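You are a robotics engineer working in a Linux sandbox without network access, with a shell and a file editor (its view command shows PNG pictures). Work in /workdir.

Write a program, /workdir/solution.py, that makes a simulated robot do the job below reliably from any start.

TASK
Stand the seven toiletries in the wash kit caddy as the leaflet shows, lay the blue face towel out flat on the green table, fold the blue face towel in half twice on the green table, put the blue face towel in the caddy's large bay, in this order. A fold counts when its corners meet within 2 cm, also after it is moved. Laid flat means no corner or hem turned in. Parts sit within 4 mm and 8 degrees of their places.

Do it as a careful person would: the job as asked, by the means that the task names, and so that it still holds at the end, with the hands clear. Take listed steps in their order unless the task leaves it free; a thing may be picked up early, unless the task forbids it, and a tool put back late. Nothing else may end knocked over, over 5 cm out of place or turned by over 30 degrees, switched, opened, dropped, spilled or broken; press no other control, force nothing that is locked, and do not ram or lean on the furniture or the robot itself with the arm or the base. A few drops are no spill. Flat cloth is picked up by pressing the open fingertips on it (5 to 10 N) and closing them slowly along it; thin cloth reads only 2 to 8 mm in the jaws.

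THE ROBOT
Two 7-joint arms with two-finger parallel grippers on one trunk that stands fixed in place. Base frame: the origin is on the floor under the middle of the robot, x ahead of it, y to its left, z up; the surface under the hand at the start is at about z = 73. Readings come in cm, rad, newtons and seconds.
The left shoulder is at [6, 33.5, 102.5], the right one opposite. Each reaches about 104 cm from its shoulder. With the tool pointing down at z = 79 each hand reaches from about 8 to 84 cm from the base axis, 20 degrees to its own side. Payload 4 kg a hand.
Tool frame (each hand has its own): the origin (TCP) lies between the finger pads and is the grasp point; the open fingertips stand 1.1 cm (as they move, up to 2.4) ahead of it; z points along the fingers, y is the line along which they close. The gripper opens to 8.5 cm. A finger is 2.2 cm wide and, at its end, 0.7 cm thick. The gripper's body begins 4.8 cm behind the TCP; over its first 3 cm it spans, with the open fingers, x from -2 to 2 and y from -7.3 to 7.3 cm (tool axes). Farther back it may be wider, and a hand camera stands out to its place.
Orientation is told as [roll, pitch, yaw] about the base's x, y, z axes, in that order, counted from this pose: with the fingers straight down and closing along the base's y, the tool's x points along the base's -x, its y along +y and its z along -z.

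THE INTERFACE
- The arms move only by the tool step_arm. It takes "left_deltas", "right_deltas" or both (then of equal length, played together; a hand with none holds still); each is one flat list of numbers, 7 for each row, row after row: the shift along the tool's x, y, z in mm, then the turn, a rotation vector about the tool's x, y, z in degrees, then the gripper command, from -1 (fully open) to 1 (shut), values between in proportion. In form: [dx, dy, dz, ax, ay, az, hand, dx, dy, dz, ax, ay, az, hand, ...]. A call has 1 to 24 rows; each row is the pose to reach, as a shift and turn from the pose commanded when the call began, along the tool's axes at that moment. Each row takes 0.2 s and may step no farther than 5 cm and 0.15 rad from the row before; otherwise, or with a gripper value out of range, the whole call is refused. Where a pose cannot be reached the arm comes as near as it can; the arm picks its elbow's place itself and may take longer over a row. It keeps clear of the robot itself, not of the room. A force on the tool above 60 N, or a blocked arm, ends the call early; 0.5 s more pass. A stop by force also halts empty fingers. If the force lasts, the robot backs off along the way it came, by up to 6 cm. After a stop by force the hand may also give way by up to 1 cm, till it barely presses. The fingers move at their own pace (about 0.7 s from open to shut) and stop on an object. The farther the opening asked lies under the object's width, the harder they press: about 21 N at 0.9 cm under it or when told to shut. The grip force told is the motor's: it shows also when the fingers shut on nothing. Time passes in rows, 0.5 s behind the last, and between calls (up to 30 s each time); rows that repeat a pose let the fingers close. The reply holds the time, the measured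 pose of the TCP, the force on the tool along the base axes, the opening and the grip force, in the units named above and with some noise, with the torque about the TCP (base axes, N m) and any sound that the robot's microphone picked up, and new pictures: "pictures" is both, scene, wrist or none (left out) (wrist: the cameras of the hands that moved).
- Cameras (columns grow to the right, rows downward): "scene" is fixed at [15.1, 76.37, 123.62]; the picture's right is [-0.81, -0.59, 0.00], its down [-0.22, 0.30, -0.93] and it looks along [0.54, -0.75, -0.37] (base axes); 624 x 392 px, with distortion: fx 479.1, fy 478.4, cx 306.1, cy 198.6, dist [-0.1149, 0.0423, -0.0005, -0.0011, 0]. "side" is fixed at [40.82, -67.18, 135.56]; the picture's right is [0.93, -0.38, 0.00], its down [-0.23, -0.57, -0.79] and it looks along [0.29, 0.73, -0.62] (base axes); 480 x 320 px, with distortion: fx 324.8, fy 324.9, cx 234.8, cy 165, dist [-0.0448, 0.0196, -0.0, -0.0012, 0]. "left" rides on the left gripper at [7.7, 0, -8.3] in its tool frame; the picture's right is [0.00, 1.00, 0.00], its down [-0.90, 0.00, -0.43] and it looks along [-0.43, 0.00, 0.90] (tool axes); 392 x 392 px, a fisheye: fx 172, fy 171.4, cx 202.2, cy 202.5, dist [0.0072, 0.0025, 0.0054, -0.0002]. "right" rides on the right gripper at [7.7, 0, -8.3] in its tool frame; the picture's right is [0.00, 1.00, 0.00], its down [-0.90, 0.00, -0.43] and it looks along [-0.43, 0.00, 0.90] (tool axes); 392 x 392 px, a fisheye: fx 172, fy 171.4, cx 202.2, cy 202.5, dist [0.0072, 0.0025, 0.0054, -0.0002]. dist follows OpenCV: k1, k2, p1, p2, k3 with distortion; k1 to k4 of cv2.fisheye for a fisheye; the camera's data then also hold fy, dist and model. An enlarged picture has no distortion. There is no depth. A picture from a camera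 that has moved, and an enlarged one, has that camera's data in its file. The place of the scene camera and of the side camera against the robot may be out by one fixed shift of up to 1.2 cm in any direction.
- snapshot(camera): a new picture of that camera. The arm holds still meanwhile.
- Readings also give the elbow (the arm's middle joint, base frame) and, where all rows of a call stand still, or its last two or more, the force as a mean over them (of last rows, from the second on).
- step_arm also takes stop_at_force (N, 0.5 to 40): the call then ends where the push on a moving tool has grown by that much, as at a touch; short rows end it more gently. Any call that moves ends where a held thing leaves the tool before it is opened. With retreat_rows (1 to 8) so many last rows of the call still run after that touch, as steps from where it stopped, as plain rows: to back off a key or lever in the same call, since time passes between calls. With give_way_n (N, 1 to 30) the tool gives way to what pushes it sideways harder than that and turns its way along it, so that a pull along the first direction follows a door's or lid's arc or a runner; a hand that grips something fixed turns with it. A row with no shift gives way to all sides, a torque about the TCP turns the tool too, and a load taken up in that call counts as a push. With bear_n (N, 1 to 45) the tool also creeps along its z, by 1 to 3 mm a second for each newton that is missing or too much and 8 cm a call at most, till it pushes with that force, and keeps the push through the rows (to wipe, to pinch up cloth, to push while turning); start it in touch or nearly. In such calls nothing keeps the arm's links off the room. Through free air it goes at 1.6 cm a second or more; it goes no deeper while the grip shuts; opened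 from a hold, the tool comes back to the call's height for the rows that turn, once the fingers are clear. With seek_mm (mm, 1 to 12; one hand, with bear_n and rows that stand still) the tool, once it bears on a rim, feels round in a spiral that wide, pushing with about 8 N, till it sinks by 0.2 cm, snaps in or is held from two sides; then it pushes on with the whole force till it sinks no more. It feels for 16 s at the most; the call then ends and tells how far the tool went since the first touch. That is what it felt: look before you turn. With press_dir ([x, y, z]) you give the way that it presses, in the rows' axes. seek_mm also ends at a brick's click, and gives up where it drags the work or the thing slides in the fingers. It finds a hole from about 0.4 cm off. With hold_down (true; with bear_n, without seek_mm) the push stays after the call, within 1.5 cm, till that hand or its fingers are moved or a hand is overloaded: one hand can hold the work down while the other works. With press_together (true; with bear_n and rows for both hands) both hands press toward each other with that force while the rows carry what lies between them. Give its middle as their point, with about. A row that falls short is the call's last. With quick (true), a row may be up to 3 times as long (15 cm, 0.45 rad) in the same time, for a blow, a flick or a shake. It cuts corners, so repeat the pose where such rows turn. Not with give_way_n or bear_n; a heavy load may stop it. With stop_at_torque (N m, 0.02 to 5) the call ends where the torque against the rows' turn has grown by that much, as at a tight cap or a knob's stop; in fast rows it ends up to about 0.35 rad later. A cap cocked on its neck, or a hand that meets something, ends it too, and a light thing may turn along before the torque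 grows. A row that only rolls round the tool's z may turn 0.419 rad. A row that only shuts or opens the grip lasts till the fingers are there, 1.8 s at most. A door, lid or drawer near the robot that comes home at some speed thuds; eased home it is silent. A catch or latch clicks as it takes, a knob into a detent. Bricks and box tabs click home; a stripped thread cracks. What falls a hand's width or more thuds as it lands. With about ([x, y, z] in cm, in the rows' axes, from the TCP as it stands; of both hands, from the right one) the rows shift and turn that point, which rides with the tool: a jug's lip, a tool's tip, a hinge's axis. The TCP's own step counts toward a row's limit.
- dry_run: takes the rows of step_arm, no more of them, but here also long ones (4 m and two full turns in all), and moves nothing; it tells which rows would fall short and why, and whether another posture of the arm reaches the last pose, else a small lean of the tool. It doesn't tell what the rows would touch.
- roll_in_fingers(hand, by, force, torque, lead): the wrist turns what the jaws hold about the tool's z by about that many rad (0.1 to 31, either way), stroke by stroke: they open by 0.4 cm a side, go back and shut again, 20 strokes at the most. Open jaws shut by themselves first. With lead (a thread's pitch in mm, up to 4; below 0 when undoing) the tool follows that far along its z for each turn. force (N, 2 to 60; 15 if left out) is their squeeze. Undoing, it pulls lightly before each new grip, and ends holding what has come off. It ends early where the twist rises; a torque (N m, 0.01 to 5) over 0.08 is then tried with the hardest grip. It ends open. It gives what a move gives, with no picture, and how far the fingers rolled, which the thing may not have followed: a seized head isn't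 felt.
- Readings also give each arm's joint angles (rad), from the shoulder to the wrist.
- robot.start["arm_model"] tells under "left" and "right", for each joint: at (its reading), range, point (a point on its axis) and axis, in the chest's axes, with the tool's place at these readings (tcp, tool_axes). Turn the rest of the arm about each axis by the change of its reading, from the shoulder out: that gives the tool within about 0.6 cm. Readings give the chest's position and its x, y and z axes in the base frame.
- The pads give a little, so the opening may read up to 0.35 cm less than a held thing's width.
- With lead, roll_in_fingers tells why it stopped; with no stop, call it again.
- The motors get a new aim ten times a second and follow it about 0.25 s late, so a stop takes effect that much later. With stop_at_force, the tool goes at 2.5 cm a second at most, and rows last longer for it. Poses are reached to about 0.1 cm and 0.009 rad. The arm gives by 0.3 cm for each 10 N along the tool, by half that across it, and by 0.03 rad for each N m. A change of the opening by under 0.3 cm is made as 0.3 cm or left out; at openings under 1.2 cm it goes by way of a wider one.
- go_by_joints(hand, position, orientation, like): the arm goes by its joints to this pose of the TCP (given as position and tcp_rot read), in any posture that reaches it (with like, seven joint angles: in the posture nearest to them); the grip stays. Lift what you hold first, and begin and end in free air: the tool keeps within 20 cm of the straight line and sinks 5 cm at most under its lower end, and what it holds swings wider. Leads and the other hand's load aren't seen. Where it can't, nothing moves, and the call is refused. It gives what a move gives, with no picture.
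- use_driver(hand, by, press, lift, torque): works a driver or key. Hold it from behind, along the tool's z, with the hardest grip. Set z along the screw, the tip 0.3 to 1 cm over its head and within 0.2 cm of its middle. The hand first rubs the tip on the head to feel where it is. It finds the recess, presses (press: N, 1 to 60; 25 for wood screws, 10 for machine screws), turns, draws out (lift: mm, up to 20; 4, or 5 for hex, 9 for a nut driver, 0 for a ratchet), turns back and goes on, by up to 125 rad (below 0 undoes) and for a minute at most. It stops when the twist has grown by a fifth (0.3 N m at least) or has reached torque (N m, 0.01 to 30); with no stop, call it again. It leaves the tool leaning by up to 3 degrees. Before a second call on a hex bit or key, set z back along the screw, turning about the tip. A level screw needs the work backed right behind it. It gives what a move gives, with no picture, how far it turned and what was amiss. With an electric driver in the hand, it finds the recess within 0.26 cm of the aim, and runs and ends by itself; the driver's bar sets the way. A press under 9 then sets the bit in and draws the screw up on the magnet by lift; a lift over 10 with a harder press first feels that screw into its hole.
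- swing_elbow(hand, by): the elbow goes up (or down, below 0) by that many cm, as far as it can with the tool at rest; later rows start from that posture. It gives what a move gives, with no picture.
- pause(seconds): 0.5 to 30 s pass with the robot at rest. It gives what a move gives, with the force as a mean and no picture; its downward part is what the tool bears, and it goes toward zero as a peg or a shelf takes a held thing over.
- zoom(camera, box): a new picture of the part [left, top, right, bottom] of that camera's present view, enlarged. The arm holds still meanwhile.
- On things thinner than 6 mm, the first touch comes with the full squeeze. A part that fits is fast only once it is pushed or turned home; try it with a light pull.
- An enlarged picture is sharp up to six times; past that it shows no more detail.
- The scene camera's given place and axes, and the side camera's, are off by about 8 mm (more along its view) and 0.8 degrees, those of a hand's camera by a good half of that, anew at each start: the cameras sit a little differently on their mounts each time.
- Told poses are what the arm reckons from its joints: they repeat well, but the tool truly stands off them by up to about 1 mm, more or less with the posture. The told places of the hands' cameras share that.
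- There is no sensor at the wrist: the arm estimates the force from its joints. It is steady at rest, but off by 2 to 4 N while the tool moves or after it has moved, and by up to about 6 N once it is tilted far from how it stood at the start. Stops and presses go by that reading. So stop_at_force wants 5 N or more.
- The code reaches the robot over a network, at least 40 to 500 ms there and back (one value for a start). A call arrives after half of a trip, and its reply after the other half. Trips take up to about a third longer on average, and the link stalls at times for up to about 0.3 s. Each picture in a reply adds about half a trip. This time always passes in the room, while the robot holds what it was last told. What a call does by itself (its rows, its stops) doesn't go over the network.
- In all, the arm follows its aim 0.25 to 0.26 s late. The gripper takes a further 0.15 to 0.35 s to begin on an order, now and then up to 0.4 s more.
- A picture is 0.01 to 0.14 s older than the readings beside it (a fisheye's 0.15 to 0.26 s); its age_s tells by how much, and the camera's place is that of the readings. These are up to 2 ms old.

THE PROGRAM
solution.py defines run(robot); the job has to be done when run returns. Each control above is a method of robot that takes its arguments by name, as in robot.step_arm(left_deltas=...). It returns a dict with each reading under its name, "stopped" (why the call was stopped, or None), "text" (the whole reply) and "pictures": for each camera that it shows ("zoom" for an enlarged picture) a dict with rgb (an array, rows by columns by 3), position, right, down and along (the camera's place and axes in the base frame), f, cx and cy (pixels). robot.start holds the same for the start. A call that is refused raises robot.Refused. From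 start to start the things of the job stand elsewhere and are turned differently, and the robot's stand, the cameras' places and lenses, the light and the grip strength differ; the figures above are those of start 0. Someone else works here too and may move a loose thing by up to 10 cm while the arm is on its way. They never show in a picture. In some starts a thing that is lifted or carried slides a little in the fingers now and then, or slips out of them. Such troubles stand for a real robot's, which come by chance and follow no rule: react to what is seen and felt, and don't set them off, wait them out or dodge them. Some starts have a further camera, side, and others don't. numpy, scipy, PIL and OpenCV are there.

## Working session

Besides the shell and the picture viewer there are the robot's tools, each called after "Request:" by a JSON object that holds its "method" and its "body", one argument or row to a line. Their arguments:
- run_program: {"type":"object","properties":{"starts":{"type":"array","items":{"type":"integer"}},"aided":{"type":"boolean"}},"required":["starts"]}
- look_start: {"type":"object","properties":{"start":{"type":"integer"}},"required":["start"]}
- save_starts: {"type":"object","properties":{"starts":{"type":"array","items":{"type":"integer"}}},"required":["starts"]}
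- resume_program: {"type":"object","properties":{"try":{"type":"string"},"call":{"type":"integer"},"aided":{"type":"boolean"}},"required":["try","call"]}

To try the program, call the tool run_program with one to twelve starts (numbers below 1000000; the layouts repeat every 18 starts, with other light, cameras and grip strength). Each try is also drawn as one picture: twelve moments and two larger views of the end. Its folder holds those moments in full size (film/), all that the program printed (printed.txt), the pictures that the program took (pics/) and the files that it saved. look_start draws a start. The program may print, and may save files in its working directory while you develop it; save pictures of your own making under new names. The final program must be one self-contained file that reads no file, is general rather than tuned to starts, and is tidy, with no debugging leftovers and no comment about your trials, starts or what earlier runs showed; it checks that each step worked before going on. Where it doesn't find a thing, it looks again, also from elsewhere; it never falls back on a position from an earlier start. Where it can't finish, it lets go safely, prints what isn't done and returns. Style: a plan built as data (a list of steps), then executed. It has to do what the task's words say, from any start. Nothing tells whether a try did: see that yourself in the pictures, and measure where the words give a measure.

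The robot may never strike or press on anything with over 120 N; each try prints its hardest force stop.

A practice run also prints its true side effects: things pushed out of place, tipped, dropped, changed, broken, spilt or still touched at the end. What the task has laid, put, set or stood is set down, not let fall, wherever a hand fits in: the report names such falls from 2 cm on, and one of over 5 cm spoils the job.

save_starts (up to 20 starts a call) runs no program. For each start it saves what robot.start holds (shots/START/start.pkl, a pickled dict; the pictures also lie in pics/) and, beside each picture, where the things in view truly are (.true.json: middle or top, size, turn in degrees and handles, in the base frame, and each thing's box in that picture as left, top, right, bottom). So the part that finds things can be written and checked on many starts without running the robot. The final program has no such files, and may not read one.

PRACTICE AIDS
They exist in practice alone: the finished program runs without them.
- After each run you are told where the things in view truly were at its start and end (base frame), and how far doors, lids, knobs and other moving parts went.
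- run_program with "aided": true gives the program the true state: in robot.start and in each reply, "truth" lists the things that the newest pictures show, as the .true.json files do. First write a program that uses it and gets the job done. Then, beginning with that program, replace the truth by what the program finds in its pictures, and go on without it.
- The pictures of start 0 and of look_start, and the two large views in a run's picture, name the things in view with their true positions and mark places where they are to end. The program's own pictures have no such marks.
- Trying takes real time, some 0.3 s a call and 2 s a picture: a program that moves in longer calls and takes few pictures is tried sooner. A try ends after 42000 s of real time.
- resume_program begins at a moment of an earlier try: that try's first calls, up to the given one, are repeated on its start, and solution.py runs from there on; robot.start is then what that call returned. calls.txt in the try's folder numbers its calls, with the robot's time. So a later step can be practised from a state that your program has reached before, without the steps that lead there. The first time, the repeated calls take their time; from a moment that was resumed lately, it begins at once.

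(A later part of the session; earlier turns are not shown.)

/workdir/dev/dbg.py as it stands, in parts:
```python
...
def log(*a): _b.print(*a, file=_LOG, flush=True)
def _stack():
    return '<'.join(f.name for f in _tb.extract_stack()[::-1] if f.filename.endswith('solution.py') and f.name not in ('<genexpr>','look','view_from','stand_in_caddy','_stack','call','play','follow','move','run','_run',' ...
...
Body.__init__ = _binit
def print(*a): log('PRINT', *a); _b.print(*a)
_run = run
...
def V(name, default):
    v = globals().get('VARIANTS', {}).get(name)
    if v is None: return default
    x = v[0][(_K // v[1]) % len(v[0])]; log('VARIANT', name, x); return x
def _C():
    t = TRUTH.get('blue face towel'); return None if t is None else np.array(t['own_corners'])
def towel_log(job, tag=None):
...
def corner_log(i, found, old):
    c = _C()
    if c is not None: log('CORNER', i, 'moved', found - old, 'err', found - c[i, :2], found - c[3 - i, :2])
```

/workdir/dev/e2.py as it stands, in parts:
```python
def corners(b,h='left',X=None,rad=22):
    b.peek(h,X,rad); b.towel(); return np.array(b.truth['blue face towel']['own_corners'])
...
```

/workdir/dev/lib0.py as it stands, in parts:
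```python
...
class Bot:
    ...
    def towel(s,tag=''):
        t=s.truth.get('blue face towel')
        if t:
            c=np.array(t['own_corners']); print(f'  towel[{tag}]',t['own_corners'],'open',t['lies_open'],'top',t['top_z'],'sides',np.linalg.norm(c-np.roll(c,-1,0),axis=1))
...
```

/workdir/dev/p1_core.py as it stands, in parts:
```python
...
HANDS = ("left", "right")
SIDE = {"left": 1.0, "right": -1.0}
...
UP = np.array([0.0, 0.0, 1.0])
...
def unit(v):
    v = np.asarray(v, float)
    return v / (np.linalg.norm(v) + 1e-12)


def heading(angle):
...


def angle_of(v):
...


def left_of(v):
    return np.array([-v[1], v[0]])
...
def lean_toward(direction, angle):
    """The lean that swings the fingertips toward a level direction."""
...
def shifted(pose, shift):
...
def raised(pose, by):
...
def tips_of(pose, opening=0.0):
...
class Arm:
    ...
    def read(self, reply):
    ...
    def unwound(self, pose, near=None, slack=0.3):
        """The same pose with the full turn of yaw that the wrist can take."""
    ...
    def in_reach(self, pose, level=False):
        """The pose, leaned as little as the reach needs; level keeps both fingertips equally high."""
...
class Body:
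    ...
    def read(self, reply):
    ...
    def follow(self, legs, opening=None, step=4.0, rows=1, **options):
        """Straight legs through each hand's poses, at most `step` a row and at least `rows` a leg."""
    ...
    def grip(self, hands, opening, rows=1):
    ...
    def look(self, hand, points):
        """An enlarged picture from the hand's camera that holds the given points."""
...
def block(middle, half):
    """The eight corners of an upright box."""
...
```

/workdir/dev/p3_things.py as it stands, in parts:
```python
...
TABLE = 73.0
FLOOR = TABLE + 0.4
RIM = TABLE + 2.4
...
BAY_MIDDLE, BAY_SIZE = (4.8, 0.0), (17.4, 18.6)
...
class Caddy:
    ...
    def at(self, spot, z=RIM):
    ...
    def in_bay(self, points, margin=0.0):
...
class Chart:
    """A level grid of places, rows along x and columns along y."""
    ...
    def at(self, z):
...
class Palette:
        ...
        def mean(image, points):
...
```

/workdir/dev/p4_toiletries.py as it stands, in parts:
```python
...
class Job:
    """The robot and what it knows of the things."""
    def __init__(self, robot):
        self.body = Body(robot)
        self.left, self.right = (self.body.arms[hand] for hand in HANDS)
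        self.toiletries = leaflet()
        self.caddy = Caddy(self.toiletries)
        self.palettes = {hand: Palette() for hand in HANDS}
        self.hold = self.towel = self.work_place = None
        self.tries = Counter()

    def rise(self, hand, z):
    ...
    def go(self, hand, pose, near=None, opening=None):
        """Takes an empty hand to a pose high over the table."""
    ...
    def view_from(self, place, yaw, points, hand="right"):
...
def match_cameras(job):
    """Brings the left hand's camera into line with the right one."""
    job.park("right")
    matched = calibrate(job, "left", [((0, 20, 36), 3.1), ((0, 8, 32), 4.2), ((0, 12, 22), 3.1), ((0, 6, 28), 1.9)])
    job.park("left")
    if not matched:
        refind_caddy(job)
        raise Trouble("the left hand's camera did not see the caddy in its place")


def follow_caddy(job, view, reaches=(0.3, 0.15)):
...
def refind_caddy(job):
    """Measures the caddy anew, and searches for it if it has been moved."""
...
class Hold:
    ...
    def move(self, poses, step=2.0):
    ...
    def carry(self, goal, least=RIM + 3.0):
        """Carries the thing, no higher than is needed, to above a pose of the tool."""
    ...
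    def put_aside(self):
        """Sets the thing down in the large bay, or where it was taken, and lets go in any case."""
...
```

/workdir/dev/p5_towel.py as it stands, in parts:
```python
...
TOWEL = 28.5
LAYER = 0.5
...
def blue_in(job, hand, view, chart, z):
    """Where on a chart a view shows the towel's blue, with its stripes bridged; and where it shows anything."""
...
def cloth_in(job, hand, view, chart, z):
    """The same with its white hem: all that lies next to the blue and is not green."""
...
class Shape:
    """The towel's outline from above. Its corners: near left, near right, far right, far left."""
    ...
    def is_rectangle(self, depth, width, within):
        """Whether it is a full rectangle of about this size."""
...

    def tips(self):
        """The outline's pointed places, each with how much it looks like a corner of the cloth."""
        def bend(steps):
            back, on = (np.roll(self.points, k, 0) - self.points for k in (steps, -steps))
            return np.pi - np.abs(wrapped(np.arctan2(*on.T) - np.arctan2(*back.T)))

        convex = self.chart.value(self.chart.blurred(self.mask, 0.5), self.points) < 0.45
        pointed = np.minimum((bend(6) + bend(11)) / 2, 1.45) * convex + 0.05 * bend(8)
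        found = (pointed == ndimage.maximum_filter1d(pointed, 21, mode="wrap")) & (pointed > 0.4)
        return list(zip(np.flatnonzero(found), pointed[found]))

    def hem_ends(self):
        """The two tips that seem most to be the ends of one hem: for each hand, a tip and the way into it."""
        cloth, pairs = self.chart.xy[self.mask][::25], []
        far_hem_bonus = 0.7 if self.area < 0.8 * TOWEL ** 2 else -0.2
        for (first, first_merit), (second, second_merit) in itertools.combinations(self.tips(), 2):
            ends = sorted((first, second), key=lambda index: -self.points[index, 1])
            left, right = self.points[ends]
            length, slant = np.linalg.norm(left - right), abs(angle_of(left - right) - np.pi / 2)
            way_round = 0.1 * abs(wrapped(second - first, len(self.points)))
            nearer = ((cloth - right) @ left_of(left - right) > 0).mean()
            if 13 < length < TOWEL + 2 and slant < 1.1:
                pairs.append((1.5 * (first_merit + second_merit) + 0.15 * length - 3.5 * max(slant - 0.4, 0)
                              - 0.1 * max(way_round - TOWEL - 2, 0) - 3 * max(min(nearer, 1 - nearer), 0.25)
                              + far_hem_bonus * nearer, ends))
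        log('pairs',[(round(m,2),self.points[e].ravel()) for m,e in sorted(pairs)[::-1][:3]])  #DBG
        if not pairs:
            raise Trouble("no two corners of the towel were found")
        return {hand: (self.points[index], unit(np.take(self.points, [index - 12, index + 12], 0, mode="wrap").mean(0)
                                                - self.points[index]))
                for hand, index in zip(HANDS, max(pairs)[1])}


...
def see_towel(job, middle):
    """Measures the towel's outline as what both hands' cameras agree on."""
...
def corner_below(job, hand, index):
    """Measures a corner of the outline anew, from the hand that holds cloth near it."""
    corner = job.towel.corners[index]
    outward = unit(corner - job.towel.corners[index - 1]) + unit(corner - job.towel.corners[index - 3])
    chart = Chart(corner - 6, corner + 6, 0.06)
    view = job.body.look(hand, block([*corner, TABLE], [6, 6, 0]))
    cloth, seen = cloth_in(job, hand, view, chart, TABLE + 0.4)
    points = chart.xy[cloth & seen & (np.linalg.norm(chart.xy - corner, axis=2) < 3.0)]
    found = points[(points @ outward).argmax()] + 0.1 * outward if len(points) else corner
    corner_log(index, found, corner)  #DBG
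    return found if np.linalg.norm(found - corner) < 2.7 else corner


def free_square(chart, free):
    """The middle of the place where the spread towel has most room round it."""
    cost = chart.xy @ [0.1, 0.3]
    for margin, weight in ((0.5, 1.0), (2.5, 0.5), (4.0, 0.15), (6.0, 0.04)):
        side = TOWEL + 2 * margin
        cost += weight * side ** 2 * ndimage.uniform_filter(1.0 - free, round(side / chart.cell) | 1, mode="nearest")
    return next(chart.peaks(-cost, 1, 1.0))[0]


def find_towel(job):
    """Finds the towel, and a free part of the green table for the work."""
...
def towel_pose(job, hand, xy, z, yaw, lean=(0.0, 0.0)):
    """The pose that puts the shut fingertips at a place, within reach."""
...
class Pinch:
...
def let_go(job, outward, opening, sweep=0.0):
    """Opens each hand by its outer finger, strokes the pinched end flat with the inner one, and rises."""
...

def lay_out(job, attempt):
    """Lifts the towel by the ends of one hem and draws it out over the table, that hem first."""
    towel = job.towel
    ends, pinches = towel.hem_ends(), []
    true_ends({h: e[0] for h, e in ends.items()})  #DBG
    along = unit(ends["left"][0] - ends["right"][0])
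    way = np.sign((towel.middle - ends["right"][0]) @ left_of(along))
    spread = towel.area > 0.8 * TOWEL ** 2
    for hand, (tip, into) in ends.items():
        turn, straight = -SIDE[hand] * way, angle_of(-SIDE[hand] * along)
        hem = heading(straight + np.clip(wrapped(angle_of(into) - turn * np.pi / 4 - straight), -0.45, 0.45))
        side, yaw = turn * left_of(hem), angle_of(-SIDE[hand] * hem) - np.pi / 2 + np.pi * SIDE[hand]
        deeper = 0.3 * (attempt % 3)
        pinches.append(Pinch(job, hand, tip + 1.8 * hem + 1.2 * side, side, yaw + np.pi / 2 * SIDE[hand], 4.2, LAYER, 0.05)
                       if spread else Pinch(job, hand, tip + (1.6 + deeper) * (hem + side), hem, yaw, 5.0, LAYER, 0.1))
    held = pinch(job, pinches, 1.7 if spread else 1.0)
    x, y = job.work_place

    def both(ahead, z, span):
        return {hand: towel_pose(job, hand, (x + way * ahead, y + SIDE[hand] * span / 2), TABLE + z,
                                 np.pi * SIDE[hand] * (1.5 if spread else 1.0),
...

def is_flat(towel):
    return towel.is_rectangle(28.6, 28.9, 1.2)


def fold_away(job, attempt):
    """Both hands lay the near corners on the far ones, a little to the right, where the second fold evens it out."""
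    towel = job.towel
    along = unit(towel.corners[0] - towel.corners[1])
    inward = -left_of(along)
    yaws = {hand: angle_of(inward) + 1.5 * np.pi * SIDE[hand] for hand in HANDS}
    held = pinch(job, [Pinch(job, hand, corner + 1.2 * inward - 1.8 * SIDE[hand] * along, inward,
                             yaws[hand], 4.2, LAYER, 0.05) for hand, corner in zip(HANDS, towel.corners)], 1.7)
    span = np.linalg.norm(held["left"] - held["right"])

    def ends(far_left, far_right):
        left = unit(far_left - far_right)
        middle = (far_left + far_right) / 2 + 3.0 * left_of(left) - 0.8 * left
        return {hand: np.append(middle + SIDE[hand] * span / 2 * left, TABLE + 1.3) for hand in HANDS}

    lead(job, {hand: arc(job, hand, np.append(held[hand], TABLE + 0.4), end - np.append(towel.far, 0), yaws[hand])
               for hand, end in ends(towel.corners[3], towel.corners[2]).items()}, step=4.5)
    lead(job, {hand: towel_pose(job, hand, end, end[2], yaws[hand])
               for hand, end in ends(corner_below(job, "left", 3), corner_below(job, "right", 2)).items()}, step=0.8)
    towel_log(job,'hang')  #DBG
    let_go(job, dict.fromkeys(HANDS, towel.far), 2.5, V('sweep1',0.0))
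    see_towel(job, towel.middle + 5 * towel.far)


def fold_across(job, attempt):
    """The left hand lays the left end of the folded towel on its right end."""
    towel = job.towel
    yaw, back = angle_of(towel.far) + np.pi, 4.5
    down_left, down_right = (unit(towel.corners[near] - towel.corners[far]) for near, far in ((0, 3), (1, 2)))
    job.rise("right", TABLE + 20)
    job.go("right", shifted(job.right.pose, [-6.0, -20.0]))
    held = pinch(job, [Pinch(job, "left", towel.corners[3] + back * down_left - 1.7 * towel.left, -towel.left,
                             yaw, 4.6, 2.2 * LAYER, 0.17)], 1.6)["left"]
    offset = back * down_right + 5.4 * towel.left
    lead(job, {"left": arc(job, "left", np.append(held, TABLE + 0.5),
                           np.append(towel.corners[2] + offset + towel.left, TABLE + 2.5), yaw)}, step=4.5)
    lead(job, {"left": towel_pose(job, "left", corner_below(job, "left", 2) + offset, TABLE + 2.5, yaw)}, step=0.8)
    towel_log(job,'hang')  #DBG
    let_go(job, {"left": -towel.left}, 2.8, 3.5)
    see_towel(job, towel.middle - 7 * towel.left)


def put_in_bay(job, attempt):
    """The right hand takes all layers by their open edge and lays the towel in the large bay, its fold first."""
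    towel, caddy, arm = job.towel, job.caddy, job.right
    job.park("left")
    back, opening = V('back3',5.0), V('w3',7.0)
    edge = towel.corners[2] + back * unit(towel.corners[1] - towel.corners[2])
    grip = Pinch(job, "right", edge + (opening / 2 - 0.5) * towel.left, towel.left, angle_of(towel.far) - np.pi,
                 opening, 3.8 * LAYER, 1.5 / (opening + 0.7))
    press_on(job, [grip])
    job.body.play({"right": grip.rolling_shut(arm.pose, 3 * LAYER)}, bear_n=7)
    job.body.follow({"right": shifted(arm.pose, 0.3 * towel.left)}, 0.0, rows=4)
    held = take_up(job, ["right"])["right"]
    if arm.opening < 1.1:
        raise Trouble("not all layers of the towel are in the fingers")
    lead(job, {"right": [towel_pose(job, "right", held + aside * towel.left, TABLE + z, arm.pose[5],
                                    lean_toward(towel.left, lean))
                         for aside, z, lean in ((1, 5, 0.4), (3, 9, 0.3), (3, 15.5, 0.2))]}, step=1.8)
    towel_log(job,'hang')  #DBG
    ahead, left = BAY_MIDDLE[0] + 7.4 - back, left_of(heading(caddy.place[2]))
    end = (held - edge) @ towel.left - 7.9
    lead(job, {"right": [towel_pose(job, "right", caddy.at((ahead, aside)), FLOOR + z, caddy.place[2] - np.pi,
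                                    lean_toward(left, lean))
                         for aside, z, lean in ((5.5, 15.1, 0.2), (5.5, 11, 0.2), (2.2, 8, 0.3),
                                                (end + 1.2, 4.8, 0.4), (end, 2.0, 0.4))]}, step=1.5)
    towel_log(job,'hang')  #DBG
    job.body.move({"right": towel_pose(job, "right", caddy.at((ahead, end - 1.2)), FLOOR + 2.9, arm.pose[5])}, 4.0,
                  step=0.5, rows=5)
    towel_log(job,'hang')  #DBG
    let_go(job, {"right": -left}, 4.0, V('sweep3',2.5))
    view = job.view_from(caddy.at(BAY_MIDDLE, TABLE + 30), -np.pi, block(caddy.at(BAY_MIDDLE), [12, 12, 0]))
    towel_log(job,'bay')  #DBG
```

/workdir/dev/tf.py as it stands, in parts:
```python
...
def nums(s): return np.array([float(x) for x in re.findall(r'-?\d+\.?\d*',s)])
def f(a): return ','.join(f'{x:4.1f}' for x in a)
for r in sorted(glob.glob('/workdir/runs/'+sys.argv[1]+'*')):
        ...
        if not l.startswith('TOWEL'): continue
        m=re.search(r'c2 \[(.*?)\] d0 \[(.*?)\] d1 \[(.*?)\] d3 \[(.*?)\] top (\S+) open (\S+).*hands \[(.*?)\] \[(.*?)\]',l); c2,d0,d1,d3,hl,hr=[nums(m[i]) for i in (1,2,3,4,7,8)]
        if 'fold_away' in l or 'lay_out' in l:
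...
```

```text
  hF2 m[-0.2,-0.2] 0[-1.1, 4.9, 4.8] 1[-0.5,-1.0, 1.0] 3[-1.7, 5.8, 2.7] hand[-5.3, 4.2] F2 m[-0.2,-0.6] 0[-1.1,-0.6, 1.5] 1[-0.4,-0.9, 0.7] 3[-1.1, 0.5, 2.3] back3=4.5 w3=6.0 sweep3=2.5
== 202 a4.3 
  hF1 a5.3 m[ 0.5, 0.3] L[-3.1,-0.7, 0.7] R[-3.4,-1.2, 1.5] hands[-2.6,-2.2][-3.5, 0.3] sweep1=2.0 F1 a4.7 m[-0.0,-0.1] L[ 0.3,-0.7, 0.6] R[-0.1,-1.1, 1.3] 
  hF2 m[-0.0,-0.1] 0[-0.4, 4.7, 5.5] 1[-0.1,-1.1, 1.0] 3[-2.6, 6.9, 2.3] hand[-4.9, 4.3] F2 m[-0.0,-0.4] 0[-0.0,-0.4, 1.7] 1[-0.2,-1.1, 0.7] 3[-0.2, 0.6, 2.1] back3=4.5 w3=7.0 sweep3=0
== 203 a-0.8 
  hF1 a0.4 m[ 0.1, 0.1] L[-2.9,-1.3, 1.1] R[-3.1,-0.3, 2.8] hands[-2.7,-2.9][-3.1, 1.3] sweep1=2.0 F1 a0.6 m[ 0.2,-0.0] L[ 0.4,-1.4, 1.3] R[-0.7,-0.6, 0.8] 
  hF2 m[ 0.1, 0.7] 0[-0.4, 3.6, 4.9] 1[-0.7,-0.6, 0.8] 3[-2.0, 6.6, 2.4] hand[-5.1, 4.3] F2 m[ 0.0, 0.0] 0[-0.3, 0.3, 1.4] 1[-0.7,-0.7, 0.6] 3[-0.8, 0.9, 2.3] back3=4.5 w3=6.0 sweep3=0
== 204 a-6.0 
  hF1 a-5.1 m[ 0.3,-0.1] L[-2.8,-0.8, 1.3] R[-3.3,-1.0, 1.3] hands[-3.0,-2.5][-3.2, 0.7] sweep1=0 F1 a-4.9 m[ 0.2,-0.1] L[ 0.6,-0.8, 1.5] R[-0.3,-0.8, 1.2] 
  hF2 m[-0.0,-0.6] 0[-1.4, 4.7, 5.4] 1[-0.4,-0.8, 1.1] 3[-1.8, 5.8, 2.7] hand[-5.4, 4.6] F2 m[-0.1,-0.5] 0[-0.9,-0.8, 1.4] 1[-0.4,-0.8, 0.6] 3[-1.1, 0.4, 2.4] back3=6.5 w3=7.0 sweep3=2.5
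== 205 
== 206 a-1.2 
  hF1 a0.8 m[-0.1, 0.0] L[-2.2,-0.9, 0.3] R[-3.2,-0.9, 1.4] hands[-2.1,-2.5][-3.2, 0.7] sweep1=0 F1 a0.8 m[ 0.2, 0.1] L[ 1.0,-0.9, 0.5] R[-0.2,-1.0, 1.2] 
  hF2 m[-0.0,-0.3] 0[-0.9, 3.7, 4.7] 1[-0.2,-1.0, 1.0] 3[-2.0, 5.5, 2.7] hand[-4.8, 4.2] F2 m[-0.1,-0.1] 0[-1.0,-0.5, 1.3] 1[-0.1,-1.0, 0.8] 3[-1.3, 0.5, 2.0] back3=6.5 w3=7.0 sweep3=0
== 207 a-4.8 
  hF1 a-3.2 m[ 0.8, 0.1] L[-3.2,-0.9, 1.8] R[-3.5,-1.0, 1.5] hands[-2.8,-2.4][-3.4, 0.6] sweep1=2.0 F1 a-1.8 m[ 0.5, 0.0] L[ 0.9,-1.3, 0.9] R[-0.6,-1.0, 1.1] 
  hF2 m[ 0.1, 0.0] 0[-1.5, 4.3, 4.0] 1[-0.6,-1.1, 1.0] 3[-3.2, 5.7, 3.9] hand[-5.2, 4.1] F2 m[ 0.1, 0.3] 0[-1.8,-0.9, 1.2] 1[-0.5,-1.0, 0.8] 3[-3.0, 0.7, 2.7] back3=6.5 w3=6.0 sweep3=0
== 208 a-3.2 
  hF1 a-1.0 m[ 0.1, 0.2] L[-2.4,-1.0, 0.8] R[-3.2,-0.8, 1.4] hands[-2.2,-2.7][-2.9, 1.2] sweep1=2.0 F1 a-1.0 m[ 0.3, 0.1] L[ 1.2,-1.2, 0.8] R[-0.2,-1.1, 1.2] 
  hF2 m[-0.2,-0.3] 0[-1.1, 4.3, 4.2] 1[-0.2,-1.2, 1.1] 3[-2.8, 5.9, 3.2] hand[-4.4, 4.2] F2 m[ 0.0,-0.2] 0[-0.9,-0.1, 1.4] 1[-0.1,-1.1, 0.9] 3[-1.7, 1.1, 2.0] back3=4.5 w3=7.0 sweep3=2.5
== 209 a8.7
# compact towel summary: ts.py runprefix
import sys,glob,re,numpy as np
def nums(s): return [float(x) for x in re.findall(r'-?\d+\.?\d*',s)]
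def f(a): return ','.join(f'{x:.1f}' for x in a)
for r in sorted(glob.glob('/workdir/runs/'+sys.argv[1]+'*')):
    s=int(r.split('start')[1]); print(f'== {s} L{s%18}',end=' ')
    for l in open(r+'/log.txt'):
        l=l.strip()
        if l.startswith('ENDS'): n=nums(l); print(f'\n  ends{n[0]:.0f}{n[2]:.0f} e{max(n[1],n[3]):.1f}',end=' ')
        elif l.startswith('GRIPS'): print('g'+'/'.join(map(str,nums(l))),end=' ')
        elif l.startswith('span') and 'None' not in l: print(l[:10],end=' ')
        elif l.startswith('VARIANT'): print(l[8:].replace(' ','='),end=' ')
        elif l.startswith('TOWEL') and 'find_towel' not in l:
            m=re.search(r'c2 \[(.*?)\] d0 \[(.*?)\] d1 \[(.*?)\] d3 \[(.*?)\] top (\S+) open (\S+)',l); c2,d0,d1,d3=[np.array(nums(m[i])) for i in (1,2,3,4)]
            h='hang' in l or ' p-' in l
            if h and '-h' not in sys.argv: continue
            P=np.array([d0,d1,0*d1,d3]); D=np.linalg.norm(P[:,None]-P[None],axis=2); H=np.linalg.norm(P[:,None,:2]-P[None,:,:2],axis=2)
            if 'fold_away' in l: print(('(' if h else '')+f'F1 L[{f(d0-d3)}] R[{f(d1)}] c3[{f(d3[:2])}]',end=') ' if h else '\n  ')
            elif h or 'fold_across' in l or 'put_in' in l or 'carry' in l: print(('('+l.split()[1] if h else 'F2' if 'across' in l else 'BAY' if 'bay' in l.split()[1] else 'CAR')+f' c2[{f(c2[:2])}] 0[{f(d0)}] 1[{f(d1)}] 3[{f(d3)}] max{H.max():.1f}/{D.max():.1f}',end=') ' if h else '\n  ')
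            else: print(f'open{m[6]} top{m[5]} c2[{f(c2[:2])}] c3[{f(d3)}] c1[{f(d1[:2])}]',end=' ')
        elif l.startswith('rectangle'): n=nums(l); print(f'r{min(n[:6]):.1f}..{max(n[:6]):.1f}',end=' ')
        elif l.startswith('BAYPOS'): print('pos',f(nums(l)[4:6]),end=' ')
        elif l.startswith(('TROUBLE','NOT OK','Traceback')): print('!!'+l[:70],end=' ')
    print()
```

```bash
cd /workdir
cat > dev/tc.py <<'EOF'
# carry: corners relative to their mean, in the towel's frame before and the caddy's frame after: tc.py run [-h]
import sys,glob,re,numpy as np
def nums(s): return np.array([float(x) for x in re.findall(r'-?\d+\.?\d*',s)])
def f(a): return ','.join(f'{x:4.1f}' for x in a)
for r in sorted(glob.glob('/workdir/runs/'+sys.argv[1]+'*')):
    s=int(r.split('start')[1]); P0=None; var=''; g=''
    for l in open(r+'/log.txt'):
        if l.startswith('VARIANT'): var+=l[8:].strip().replace(' ','=')+' '
        if l.startswith('GRIPS'): g=l[6:].strip()
        if not l.startswith('TOWEL'): continue
        m=re.search(r'c2 \[(.*?)\] d0 \[(.*?)\] d1 \[(.*?)\] d3 \[(.*?)\] top (\S+) open (\S+).*hands \[(.*?)\] \[(.*?)\]',l); c2,d0,d1,d3,hl,hr=[nums(m[i]) for i in (1,2,3,4,7,8)]
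        if 'fold_away' in l or 'lay_out' in l:
            a=np.arctan2(d3[1],d3[0])-np.pi/2; R=np.array([[np.cos(a),np.sin(a),0],[-np.sin(a),np.cos(a),0],[0,0,1]]); continue
        P=np.array([0*d1,d1,d0,d3]); M=P.mean(0); H=np.linalg.norm(P[:,None,:2]-P[None,:,:2],axis=2).max()
        if 'fold_across' in l and 'hang' not in l: P0=(P-M)@R.T; print('==',s,'F2 ',' | '.join(f(p) for p in P0),f'max {H:.1f}'); var=''
        elif 'put_in' in l and P0 is not None:
            if 'hang' in l:
                if '-h' in sys.argv: print('       hang',' | '.join(f(p) for p in P-M),'hand',f(hr-M))
            else: print('       BAY',' | '.join(f(p) for p in P-M),f'max {H:.1f}',g,var,'\n       chg',' | '.join(f(p[:2])+'     ' for p in P-M-P0)); var=''
EOF
python3 dev/tc.py 013 -h
```

```text
== 198 F2  -0.2, 0.3,-1.1 | -0.1,-1.0,-0.5 |  0.3,-0.4, 0.3 | -0.1, 1.1, 1.2 max 2.0
       hang -0.1, 0.0,-1.6 | -0.8,-0.8,-1.5 |  0.2,-0.9,-0.4 |  0.5, 1.7, 3.4 hand -5.7, 1.1, 0.5
       hang -0.5, 0.5,-1.1 | -1.2,-0.3,-1.1 |  0.1,-0.6,-0.9 |  1.7, 0.4, 3.0 hand -5.0, 1.4, 2.8
       hang  0.5, 0.4,-1.3 | -1.2,-0.7,-1.1 | -0.0,-0.5,-0.2 |  0.8, 0.8, 2.7 hand -5.3, 2.7, 3.8
       BAY -0.8, 0.7,-0.7 | -0.2,-0.7,-0.7 |  0.6,-0.5, 0.0 |  0.4, 0.6, 1.4 max 1.7 [1.41] back3=6.5 w3=7.0 sweep3=0  
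       chg -0.6, 0.4      | -0.1, 0.2      |  0.2,-0.1      |  0.4,-0.5     
== 199 F2   1.8, 0.6,-1.0 |  0.2,-0.8,-0.7 | -0.2,-0.4, 0.6 | -1.9, 0.5, 1.2 max 3.7
       hang  1.6,-0.7,-2.0 |  0.0,-0.9,-2.1 |  0.1,-0.2, 1.3 | -1.7, 1.8, 2.8 hand -3.5, 1.9, 0.6
       hang  1.4,-0.4,-2.4 |  0.1,-0.5,-2.2 |  0.2,-0.5, 1.3 | -1.5, 1.2, 3.3 hand -3.4, 1.6, 1.1
       hang  1.9,-0.6,-3.5 | -0.3,-1.8,-0.8 |  0.2, 0.2, 1.7 | -1.8, 2.2, 2.5 hand -4.0, 2.4, 1.6
       BAY  1.9, 1.1,-1.9 | -0.1,-0.8, 0.1 | -0.1,-0.6, 0.6 | -1.8, 0.4, 1.0 max 3.9 [1.44] back3=6.5 w3=6.0 sweep3=0  
       chg  0.1, 0.4      | -0.3, 0.0      |  0.1,-0.3      |  0.0,-0.2     
== 200 F2   0.6, 0.3,-1.0 | -0.6,-1.1,-0.8 |  0.4, 0.1, 0.5 | -0.4, 0.7, 1.4 max 1.8
       hang  0.3,-1.6,-1.8 | -0.8,-1.6,-1.8 |  0.9, 1.1, 1.6 | -0.3, 2.0, 2.1 hand -3.8, 0.9,-0.4
       hang  0.5,-1.1,-2.1 | -0.6,-1.2,-2.2 |  0.7, 0.8, 1.8 | -0.6, 1.4, 2.4 hand -3.9, 0.6,-0.3
       hang  0.2,-2.2,-3.8 | -0.9,-0.6, 0.9 |  0.5, 0.8, 1.2 |  0.1, 2.1, 1.8 hand -4.4, 2.1, 1.0
       BAY  0.3,-0.4,-0.9 | -0.7,-1.4,-0.6 |  0.3, 0.5, 0.2 |  0.1, 1.2, 1.3 max 2.7 [1.4] back3=4.5 w3=7.0 sweep3=2.5  
       chg -0.3,-0.7      | -0.1,-0.2      | -0.1, 0.3      |  0.5, 0.6     
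== 201 F2   0.7, 0.3,-1.1 |  0.2,-0.7,-0.4 | -0.4,-0.3, 0.4 | -0.5, 0.8, 1.2 max 1.6
       hang  0.4,-0.9,-2.0 | -0.2,-1.1,-1.9 | -0.1, 0.4, 2.1 | -0.2, 1.7, 1.7 hand -3.2, 1.6, 0.2
       hang  0.3,-0.5,-2.1 | -0.2,-0.8,-2.0 |  0.0, 0.0, 2.0 | -0.2, 1.3, 2.0 hand -3.2, 1.4, 0.4
       hang  0.3,-1.6,-4.0 | -0.1,-0.9, 0.2 | -0.0, 0.6, 2.0 | -0.1, 1.8, 1.8 hand -3.3, 2.6, 1.1
       BAY  0.7, 0.3,-0.9 |  0.0,-0.7,-0.8 | -0.7,-0.6, 0.2 | -0.1, 0.8, 1.4 max 1.7 [1.51] back3=4.5 w3=6.0 sweep3=2.5  
       chg  0.1, 0.1      | -0.2, 0.0      | -0.3,-0.2      |  0.4, 0.1     
== 202 F2   0.1, 0.2,-1.1 | -0.1,-0.9,-0.4 |  0.1,-0.2, 0.6 | -0.1, 0.8, 1.0 max 1.7
       hang  0.4, 0.1,-1.4 | -0.0,-0.5,-1.6 |  0.1,-0.6,-0.4 | -0.4, 0.9, 3.3 hand -4.1, 0.5, 0.4
       hang  0.2, 0.2,-1.5 | -0.2,-0.3,-1.6 |  0.0,-0.5,-0.4 |  0.0, 0.7, 3.4 hand -4.0, 0.8, 0.9
       hang -0.4,-1.9,-2.8 | -0.3,-0.5, 0.2 |  0.3, 0.5, 1.2 |  0.4, 1.8, 1.4 hand -3.9, 2.3, 0.2
       BAY  0.1,-0.0,-0.8 | -0.4,-1.0,-0.6 | -0.1,-0.1, 0.3 |  0.3, 1.2, 1.0 max 2.3 [1.33] back3=4.5 w3=7.0 sweep3=0  
       chg  0.0,-0.2      | -0.3,-0.2      | -0.1, 0.1      |  0.4, 0.3     
== 203 F2   0.4,-0.1,-1.1 | -0.3,-0.8,-0.5 |  0.2, 0.2, 0.3 | -0.3, 0.8, 1.2 max 1.6
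       hang  0.6,-0.6,-2.3 | -0.1,-0.8,-2.3 |  0.2, 0.2, 2.2 | -0.6, 1.2, 2.4 hand -3.3, 0.6, 0.4
       hang  0.6,-0.2,-2.4 | -0.1,-0.4,-2.5 |  0.2,-0.2, 2.2 | -0.6, 0.7, 2.6 hand -3.3, 0.4, 0.5
       hang  0.4,-1.1,-3.2 | -0.5,-0.9,-0.0 |  0.2, 0.7, 1.3 | -0.1, 1.4, 2.0 hand -3.6, 2.3, 1.8
       BAY  0.8, 0.3,-1.2 | -0.9,-1.1, 0.0 |  0.2, 0.2, 0.1 | -0.1, 0.6, 1.0 max 2.1 [1.15] back3=4.5 w3=6.0 sweep3=0  
       chg  0.3, 0.4      | -0.6,-0.3      | -0.0, 0.0      |  0.3,-0.2     
== 204 F2   0.6, 0.3,-1.1 |  0.2,-0.5,-0.5 | -0.3,-0.5, 0.3 | -0.5, 0.7, 1.3 max 1.4
       hang  0.6,-0.8,-1.7 | -0.3,-1.6,-1.6 | -0.4,-0.9,-0.2 | -0.1, 3.2, 3.4 hand -5.1, 1.8, 0.5
       hang  0.7,-0.6,-1.8 |  0.2,-1.1,-1.7 | -0.2,-1.0,-0.2 | -0.7, 2.6, 3.8 hand -5.0, 1.3, 0.2
       hang  1.0,-1.3,-3.6 | -0.4,-0.7, 0.9 | -0.3, 0.3, 1.0 | -0.2, 1.7, 1.8 hand -5.6, 3.3, 1.4
       BAY  0.8, 0.0,-0.9 | -0.3,-1.1,-0.6 | -0.3, 0.0, 0.3 | -0.3, 1.0, 1.2 max 2.1 [1.35] back3=6.5 w3=7.0 sweep3=2.5  
       chg  0.2,-0.3      | -0.5,-0.5      |  0.0, 0.5      |  0.2, 0.3     
== 206 F2   0.6, 0.2,-1.0 |  0.5,-0.8,-0.2 | -0.4,-0.2, 0.3 | -0.7, 0.8, 1.0 max 1.9
       hang  0.2,-1.0,-2.5 | -0.0,-1.7,-2.5 |  0.3, 0.5, 2.5 | -0.6, 2.3, 2.7 hand -5.2, 1.2,-0.5
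       hang  0.1,-0.7,-2.7 | -0.1,-1.3,-2.8 |  0.3, 0.2, 2.7 | -0.4, 1.8, 2.9 hand -5.0, 1.4,-0.3
       hang  0.2,-0.6,-2.8 | -0.2,-1.3,-1.4 |  0.2, 0.4, 2.0 | -0.0, 1.6, 2.0 hand -4.9, 3.5, 0.6
       BAY  1.1, 0.3,-0.9 |  0.3,-0.9,-0.5 | -0.6,-0.3, 0.3 | -0.7, 1.0, 0.9 max 2.1 [1.24] back3=6.5 w3=7.0 sweep3=0  
       chg  0.5, 0.0      | -0.2,-0.2      | -0.2,-0.1      | -0.0, 0.2     
== 207 F2   1.3, 0.3,-1.2 |  0.8,-0.7,-0.4 | -0.5,-0.6, 0.0 | -1.7, 1.0, 1.5 max 3.1
       hang  1.5,-0.6,-1.8 |  0.6,-1.6,-1.6 |  0.4, 0.1, 1.7 | -2.6, 2.0, 1.8 hand -4.8, 0.8, 0.7
       hang  0.8,-1.2,-2.3 |  0.6,-1.2,-1.4 |  0.8, 0.8, 1.6 | -2.3, 1.7, 2.0 hand -4.4, 0.8, 0.8
       hang  1.3,-0.2,-1.9 |  0.5,-0.9,-1.5 |  0.1,-0.2, 1.1 | -1.9, 1.4, 2.1 hand -5.1, 2.5, 3.0
       BAY  1.1, 0.1,-1.1 |  0.9,-0.5,-0.6 | -0.1,-0.3, 0.1 | -1.8, 0.8, 1.6 max 3.0 [1.48] back3=6.5 w3=6.0 sweep3=0  
       chg -0.3,-0.2      |  0.0, 0.2      |  0.4, 0.2      | -0.1,-0.2     
== 208 F2   0.7, 0.0,-1.1 |  0.6,-1.1,-0.2 | -0.2,-0.1, 0.3 | -1.0, 1.1, 0.9 max 2.7
       hang  0.7,-0.4,-2.0 |  0.1,-1.2,-1.5 |  0.1, 0.4, 1.8 | -0.8, 1.3, 1.6 hand -2.7, 1.3,-0.0
       hang  0.6,-0.0,-2.0 |  0.2,-0.9,-1.7 |  0.1, 0.1, 2.0 | -0.9, 0.9, 1.9 hand -2.7, 1.2, 0.2
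       hang  0.0,-2.2,-4.0 |  0.6,-0.6, 0.3 |  0.1, 0.9, 1.8 | -0.7, 1.8, 1.9 hand -2.7, 2.4, 0.8
       BAY  0.2,-0.1,-0.9 |  0.6,-1.0,-0.6 | -0.0, 0.1, 0.3 | -0.8, 1.0, 1.1 max 2.4 [1.37] back3=4.5 w3=7.0 sweep3=2.5  
       chg -0.4,-0.1      | -0.0, 0.1      |  0.2, 0.2      |  0.3,-0.1     
```

```bash
cd /workdir; python3 - <<'EOF'
def sub(path, old, new, count=1):
    s=open(path).read(); assert old in s, (path, old[:60]); open(path,'w').write(s.replace(old,new,count))
p='dev/p5_towel.py'
sub(p,'''    def tips(self):''','''    def outermost(self, index, points=None):
        """One corner, as far out as any layer reaches toward the two sides that meet there."""
        points = self.points if points is None else points
        ways = np.array([self.far, self.left]) * [[1 if index > 1 else -1], [1 if index in (0, 3) else -1]]
        near = points[np.linalg.norm(points - self.corners[index], axis=1) < 3.2]
        return (near @ ways.T).max(0) @ ways if len(near) else self.corners[index]

    def tips(self):''')
sub(p,'''    def hem_ends(self):''','''    def hem_ends(self, far_hem_bonus):''')
sub(p,'''        far_hem_bonus = 0.7 if self.area < 0.8 * TOWEL ** 2 else -0.2
''','')
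s=open(p).read(); a=s.index('    corner = job.towel.corners[index]\n'); b=s.index('    corner_log(index')
s=s[:a]+'''    corner = job.towel.outermost(index)
    chart = Chart(corner - 6, corner + 6, 0.06)
    view = job.body.look(hand, block([*corner, TABLE], [6, 6, 0]))
    cloth, seen = cloth_in(job, hand, view, chart, TABLE + 0.4)
    found = job.towel.outermost(index, chart.xy[cloth & seen])
'''+s[b:]
open(p,'w').write(s)
sub(p,'''    cost = chart.xy @ [0.1, 0.3]
''','''    cost = chart.xy @ [0.1, 0.3] + 1.5 * np.maximum(chart.xy[..., 0] - 58, 0) ** 2
''')
sub(p,'''def lay_out(job, attempt):''','''def lay_out(job):''')
sub(p,'''    ends, pinches = towel.hem_ends(), []
''','''    ends, pinches = towel.hem_ends(0.7 if towel.area < 0.8 * TOWEL ** 2 else -0.5 * job.last_way), []
''')
sub(p,'''    way = np.sign((towel.middle - ends["right"][0]) @ left_of(along))
    spread = towel.area > 0.8 * TOWEL ** 2
''','''    way = job.last_way = np.sign((towel.middle - ends["right"][0]) @ left_of(along))
    spread = way < 0
''')
sub(p,'''0.3 * (attempt % 3)''','''0.3 * (job.tries[lay_out] % 3)''')
sub(p,'''def is_flat(towel):
    return towel.is_rectangle(28.6, 28.9, 1.2)
''','''def is_flat(job):
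    return job.towel.is_rectangle(28.6, 28.9, 1.2)


def is_halved(job):
    return job.towel.is_rectangle(14.7, 29.3, 1.5)


def is_quartered(job):
    return job.towel.is_rectangle(14.4, 14.8, 1.8)
''')
sub(p,'''def fold_away(job, attempt):''','''def fold_away(job):''')
sub(p,'''3.0 * left_of(left) - 0.8 * left''','''3.0 * left_of(left) - V('side1',0.6) * left''')
sub(p,'''    let_go(job, dict.fromkeys(HANDS, towel.far), 2.5, V('sweep1',0.0))
''','''    let_go(job, dict.fromkeys(HANDS, towel.far), 2.5, 2.0)
''')
sub(p,'''def fold_across(job, attempt):''','''def fold_across(job):''')
sub(p,'''    yaw, back = angle_of(towel.far) + np.pi, 4.5
''','''    yaw, back = angle_of(towel.far) + np.pi, 6.5
''')
sub(p,'''towel.corners[3] + back * down_left''','''towel.outermost(3) + back * down_left''')
sub(p,'''    offset = back * down_right + 5.4 * towel.left
''','''    offset = (back - 0.3) * down_right + 4.8 * towel.left
''')
sub(p,'''np.append(towel.corners[2] + offset''','''np.append(towel.outermost(2) + offset''')
sub(p,'''def put_in_bay(job, attempt):''','''def put_in_bay(job):''')
sub(p,'''    back, opening = V('back3',5.0), V('w3',7.0)
    edge = towel.corners[2] + back''','''    refind_caddy(job)
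    towel.confirmed = False
    back, opening = 5.0, V('w3',6.0)
    edge = towel.outermost(2) + back''')
sub(p,'''towel.left - 7.9''','''towel.left - 7.0''')
sub(p,'''((5.5, 15.1, 0.2), (5.5, 11, 0.2), (2.2, 8, 0.3),''','''((6.0, 15.1, 0.2), (6.0, 11, 0.2), (2.9, 8, 0.3),''')
s=open(p).read(); a=s.index('''    view = job.view_from(caddy.at(BAY_MIDDLE, TABLE + 30)''')
s=s[:a]+'''

def lies_in_bay(job):
    """Whether the towel lies folded between the bay's walls."""
    middle = job.caddy.at(BAY_MIDDLE)
    chart = Chart(middle[:2] - 14, middle[:2] + 14, 0.08)
    view = job.view_from(middle + 27 * UP, -np.pi, block(middle, [12, 12, 0]))
    towel_log(job,'bay')  #DBG
    shape = Shape(chart, blue_in(job, "right", view, chart, FLOOR + 3 * LAYER)[0])
    return shape.is_rectangle(14.0, 14.8, 2.0) and job.caddy.in_bay(shape.points, 0.3).all()
'''
open(p,'w').write(s)
sub('dev/p4_toiletries.py','''        self.tries = Counter()
''','''        self.tries, self.last_way = Counter(), 1.0
''')
EOF
cat > dev/p6_plan.py <<'EOF'


# ---------------------------------------------------------------- the plan

def always(job):
    return True


Step = namedtuple("Step", "name action worked can_begin tries vital", defaults=(always, always, 3, True))


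def make_plan(job):
    """The steps in their order. After one that is not vital has failed, the rest is still worth doing."""
    return [Step("find the caddy", find_caddy),
            Step("match the hands' cameras", match_cameras, vital=False),
            *(Step(f"stand the {thing.name} in the caddy", partial(stand_in_caddy, thing), partial(is_stowed, thing),
                   tries=7, vital=False) for thing in job.toiletries),
            Step("find the towel", find_towel),
            Step("lay the towel out flat", lay_out, is_flat, tries=8),
            Step("fold the towel in half", fold_away, is_halved, is_flat, 4),
            Step("fold the towel in half again", fold_across, is_quartered, is_halved, 4),
            Step("put the towel in the large bay", put_in_bay, lies_in_bay, is_quartered, 4)]


def let_go_safely(job):
    """Sets down whatever the hands hold, and lifts them clear."""
    body, arms = job.body, job.body.arms
    with suppress(Trouble):
        if job.hold is not None:
            job.hold.put_aside()
    pinching = [hand for hand in HANDS if arms[hand].asked < 1.0]
    with suppress(Trouble):
        if pinching:
            body.follow({hand: raised(arms[hand].pose, min(0.0, RIM + 4.5 - arms[hand].pose[2])) for hand in pinching},
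                        step=2.0)
            let_go(job, dict.fromkeys(pinching, np.zeros(2)), 4.0)
    for hand in HANDS:
        with suppress(Trouble):
            job.rise(hand, TABLE + 20)


def attempt(job, step):
    """Tries a step once and checks it; tells whether it worked."""
    try:
        step.action(job)
        if step.worked(job):
            return True
        print(f"{step.name}: the check failed")
    except Trouble as trouble:
        print(f"{step.name}: {trouble}")
        let_go_safely(job)
        with suppress(Trouble):
            if job.towel is not None:
                find_towel(job)
    job.tries[step.action] += 1
    return False


def execute(job, plan):
    """Works through the plan, going back where a step's starting state is lost; returns the steps not done."""
    index, skipped = 0, []
    while index < len(plan):
        step = plan[index]
        if job.tries[step.action] >= step.tries:
            if step.vital:
                break
            skipped.append(step)
            index += 1
        elif not step.can_begin(job):
            index -= 1
        elif attempt(job, step):
            index += 1
    return skipped + plan[index:]


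def run(robot):
    job = Job(robot)
    not_done = execute(job, make_plan(job))
    let_go_safely(job)
    for step in not_done:
        print("not done:", step.name)
    if not not_done:
        print("all steps are done")
EOF
cat > dev/e8.py <<'EOF'

VARIANTS={'side1':((0.6,),1),'w3':((6.0,),1),'sweep3':((2.5,0),1),'fix1':((0,1),2),'depth':((0.0,0.12,0.25),1),'inset':((2.5,6.0),3)}
def drag(job,moves,layers,ease,ground=TABLE):
    body,arms=job.body,job.body.arms; poses={}
    for hand,(xy,shift,yaw) in moves.items():
        poses[hand]=towel_pose(job,hand,xy,ground+layers*LAYER,yaw)
        job.go(hand,raised(poses[hand],11.0),poses[hand][5],0.0); poses[hand][5]=arms[hand].unwound(poses[hand])[5]
    body.move({h:raised(p,2.0) for h,p in poses.items()},step=2.0)
    body.follow({h:raised(p,0.3) for h,p in poses.items()},step=.4)
    body.follow({h:arms[h].pose for h in poses},rows=4,bear_n=7)
    log('PRESSED',[(round(tips_of(arms[h].pose)[2]-ground,2),arms[h].force) for h in poses])
    base={h:np.r_[p[:2],arms[h].pose[2]+ease,p[3:]] for h,p in poses.items()}
    body.follow(base,rows=2); log('EASED',[(round(tips_of(arms[h].pose)[2]-ground,2),arms[h].force) for h in poses])
    body.follow({h:shifted(base[h],moves[h][1]) for h in poses},rows=6); towel_log(job,'hang')
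    body.move({h:raised(arms[h].pose,3.0) for h in poses},step=.6); towel_log(job,'hang')
    body.move({h:arms[h].in_reach(raised(arms[h].pose,8.0)) for h in poses},2.0,within=2)
_fold_away=fold_away
def fold_away(job):
    _fold_away(job)
    if V('fix1',0) and is_halved(job):
        c=_C()[:,:2]; left=unit(c[3]-c[2]); far=-left_of(left); m={}
        for hand,t,b in (('left',0,3),('right',1,2)):
            m[hand]=(c[t]-2.2*far-SIDE[hand]*2.2*left,c[b]-1.0*left-c[t],angle_of(far)+1.5*np.pi*SIDE[hand]); log('DRAG',hand,m[hand][1]@far,m[hand][1]@left)
        drag(job,m,2,V('depth',0)); see_towel(job,job.towel.middle)
_lies=lies_in_bay
def lies_in_bay(job):
    log('INBAY',_lies(job)); ease,inset=V('depth',0),V('inset',0)
    c=_C()[:,:2].mean(0)
    for eye in ((-13,-13,16),(0,-17,16),(-17,0,20)):
        job.view_from([c[0]-eye[0]*0.3,c[1]+eye[1],TABLE+eye[2]+6],-np.pi,block([*c,FLOOR+1],[3,3,1.5]))
    for shift in ((-1,0),(1,0),(0,1),(0,-1)):
        log('DRAG',shift); c=_C()[:,:2].mean(0)
        drag(job,{'right':(c+[-inset,inset],np.array(shift,float),-np.pi)},4,ease,FLOOR)
    return True
_DROPS=None
def drop_now(hold):
    global _DROPS
    job=hold.job; body,arm=job.body,job.right
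    if _DROPS is None:
        rng=np.random.default_rng(_K); _DROPS={job.toiletries[i].name:(w,rng.uniform(-1,1,3)) for i,w in zip(rng.choice(7,2,replace=False),rng.choice(['origin','bay','bay','origin','deck'],2))}
    if hold.thing.name not in _DROPS or 'carry<insert' not in _stack(): return
    where,r=_DROPS.pop(hold.thing.name); log('INJECT',hold.thing.name,where)
    if where=='origin': hold.carry(hold.taken_at); body.follow({'right':raised(hold.taken_at,2.0)})
    elif where=='bay': hold.carry(np.r_[job.caddy.at(np.array(BAY_MIDDLE)+3*r[:2])[:2],arm.pose[2:]]); body.follow({'right':raised(arm.pose,-2.0)})
    else: body.follow({'right':shifted(arm.pose,[1.5,0,-1.0])})
    body.follow({'right':shifted(arm.pose,[0,0,0,*lean_toward(heading(r[2]*np.pi),0.5)])})
    body.grip(['right'],hold.width+1.5,3); body.follow({'right':raised(arm.pose,6.0)}); body.grip(['right'],hold.width-.6,3)
EOF
cat >> dev/dbg.py <<'EOF'
def lying_log(thing):
    t = TRUTH.get(thing.name)
    if t: log('LYING', thing.name, 'err', thing.middle() - t['centre'], 'at', np.array(t['centre']), 'yaw', round(np.degrees(angle_of(thing.axes[:, 2]))), {k: v for k, v in t.items() if k in ('yaw', 'tilt')})
if 'drop_now' not in globals():
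    def drop_now(hold): pass
EOF
sed -i "s/def print(\*a): log('PRINT', \*a); _b.print(\*a)/def print(*a):\n    log('PRINT', *a)\n    if 'done' in a[0]: _b.print(*a)/" dev/dbg.py
dev/mk.sh dev/p[1-6]_*.py dev/e8.py dev/dbg.py; cat dev/off.py dev/t21.py dev/pk.py dev/lg.sh
```

```text
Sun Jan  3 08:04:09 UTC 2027
from pk import *
import pickle,time,glob,os
src=''.join(open('/workdir/dev/'+f).read() for f in sorted(os.listdir('/workdir/dev')) if f[0]=='p' and f[1].isdigit())
exec(src)
LOGGED=[]
def log(*a): LOGGED.append(a)
from off import *
import off
def pal(D):
    return Palette()
for r,name,ns in (('013_start198','cologne bottle',(106,109,112,119,122)),('013_start203','toothpaste box',(283,308,314,324)),('010_start127','shampoo bottle',None),('013_start209','mouthwash bottle',(177,205))):
    D=load(r); th=[t for t in leaflet() if t.name==name][0]; k=0
    for d in D:
        t=d['truth'].get(name)
        if d['kind']!='zoom' or d['cam']!='right' or t is None or (ns and d['n'] not in ns): continue
        c=np.array(t['centre']); v=View(d['pic'],d['err']['right'])
        if not ns and (c[2]>75.5 or not v.shows(v.project(block(c,[4,4,0]))).all() or k>3): continue
        k+=1; LOGGED.clear(); t0=time.time()
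        f=fit_lying(th,v,Palette(),c[:2]+[2,-1],73.4 if '198' in r else 73.0,6.0)
        print(r[-3:],d['n'],'cam',v.place-c,round(time.time()-t0,1),[(l[3:] if len(l)>2 else round(float(l[1]),2)) for l in LOGGED], None if f is None else (f[0]+f[1][:,2]*th.height/2-c,f[1][:,2]))
print(t.keys())
import pickle,glob,cv2,numpy as np
np.set_printoptions(precision=2,suppress=True,linewidth=200)
def load(run):
    out=[]
    with open(glob.glob(f'/workdir/runs/{run}')[0]+'/pics.pkl','rb') as f:
        while True:
            try: d=pickle.load(f)
            except EOFError: break
            d['pic']['rgb']=cv2.imdecode(np.frombuffer(d['pic']['rgb'],np.uint8),1)[...,::-1].copy(); out.append(d)
    return out
def tile(ims,cols,W=None,path='/workdir/dev/a.png'):
    ims=[np.clip(i,0,255).astype(np.uint8) for i in ims]; ims=[i if i.ndim==3 else np.dstack([i]*3) for i in ims]
    if W: ims=[cv2.resize(i,(W,int(i.shape[0]*W/i.shape[1])),interpolation=cv2.INTER_AREA) for i in ims]
    H=max(i.shape[0] for i in ims); W=max(i.shape[1] for i in ims); o=np.zeros((-(-len(ims)//cols)*H,cols*W,3),np.uint8)
    for k,i in enumerate(ims): o[k//cols*H:k//cols*H+i.shape[0],k%cols*W:k%cols*W+i.shape[1]]=i
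    cv2.imwrite(path,o[...,::-1])
def label(im,t):
    im=np.ascontiguousarray(np.clip(im,0,255).astype(np.uint8)); cv2.putText(im,str(t),(3,14),0,.5,(255,255,0),1); return im
#!/bin/bash
# lg.sh run from to [width]: compact log
awk -v a=$2 -v b=$3 '/^#/{n=substr($1,2)+0} n>=a&&n<=b' runs/$1*/log.txt | sed -E 's/ q\[[^]]*\]//g; s/ +/ /g; s/\[ /[/g; s/np.float64//g; s/array//g; s/<stand_in_caddy//' | cut -c1-${4:-170}
```

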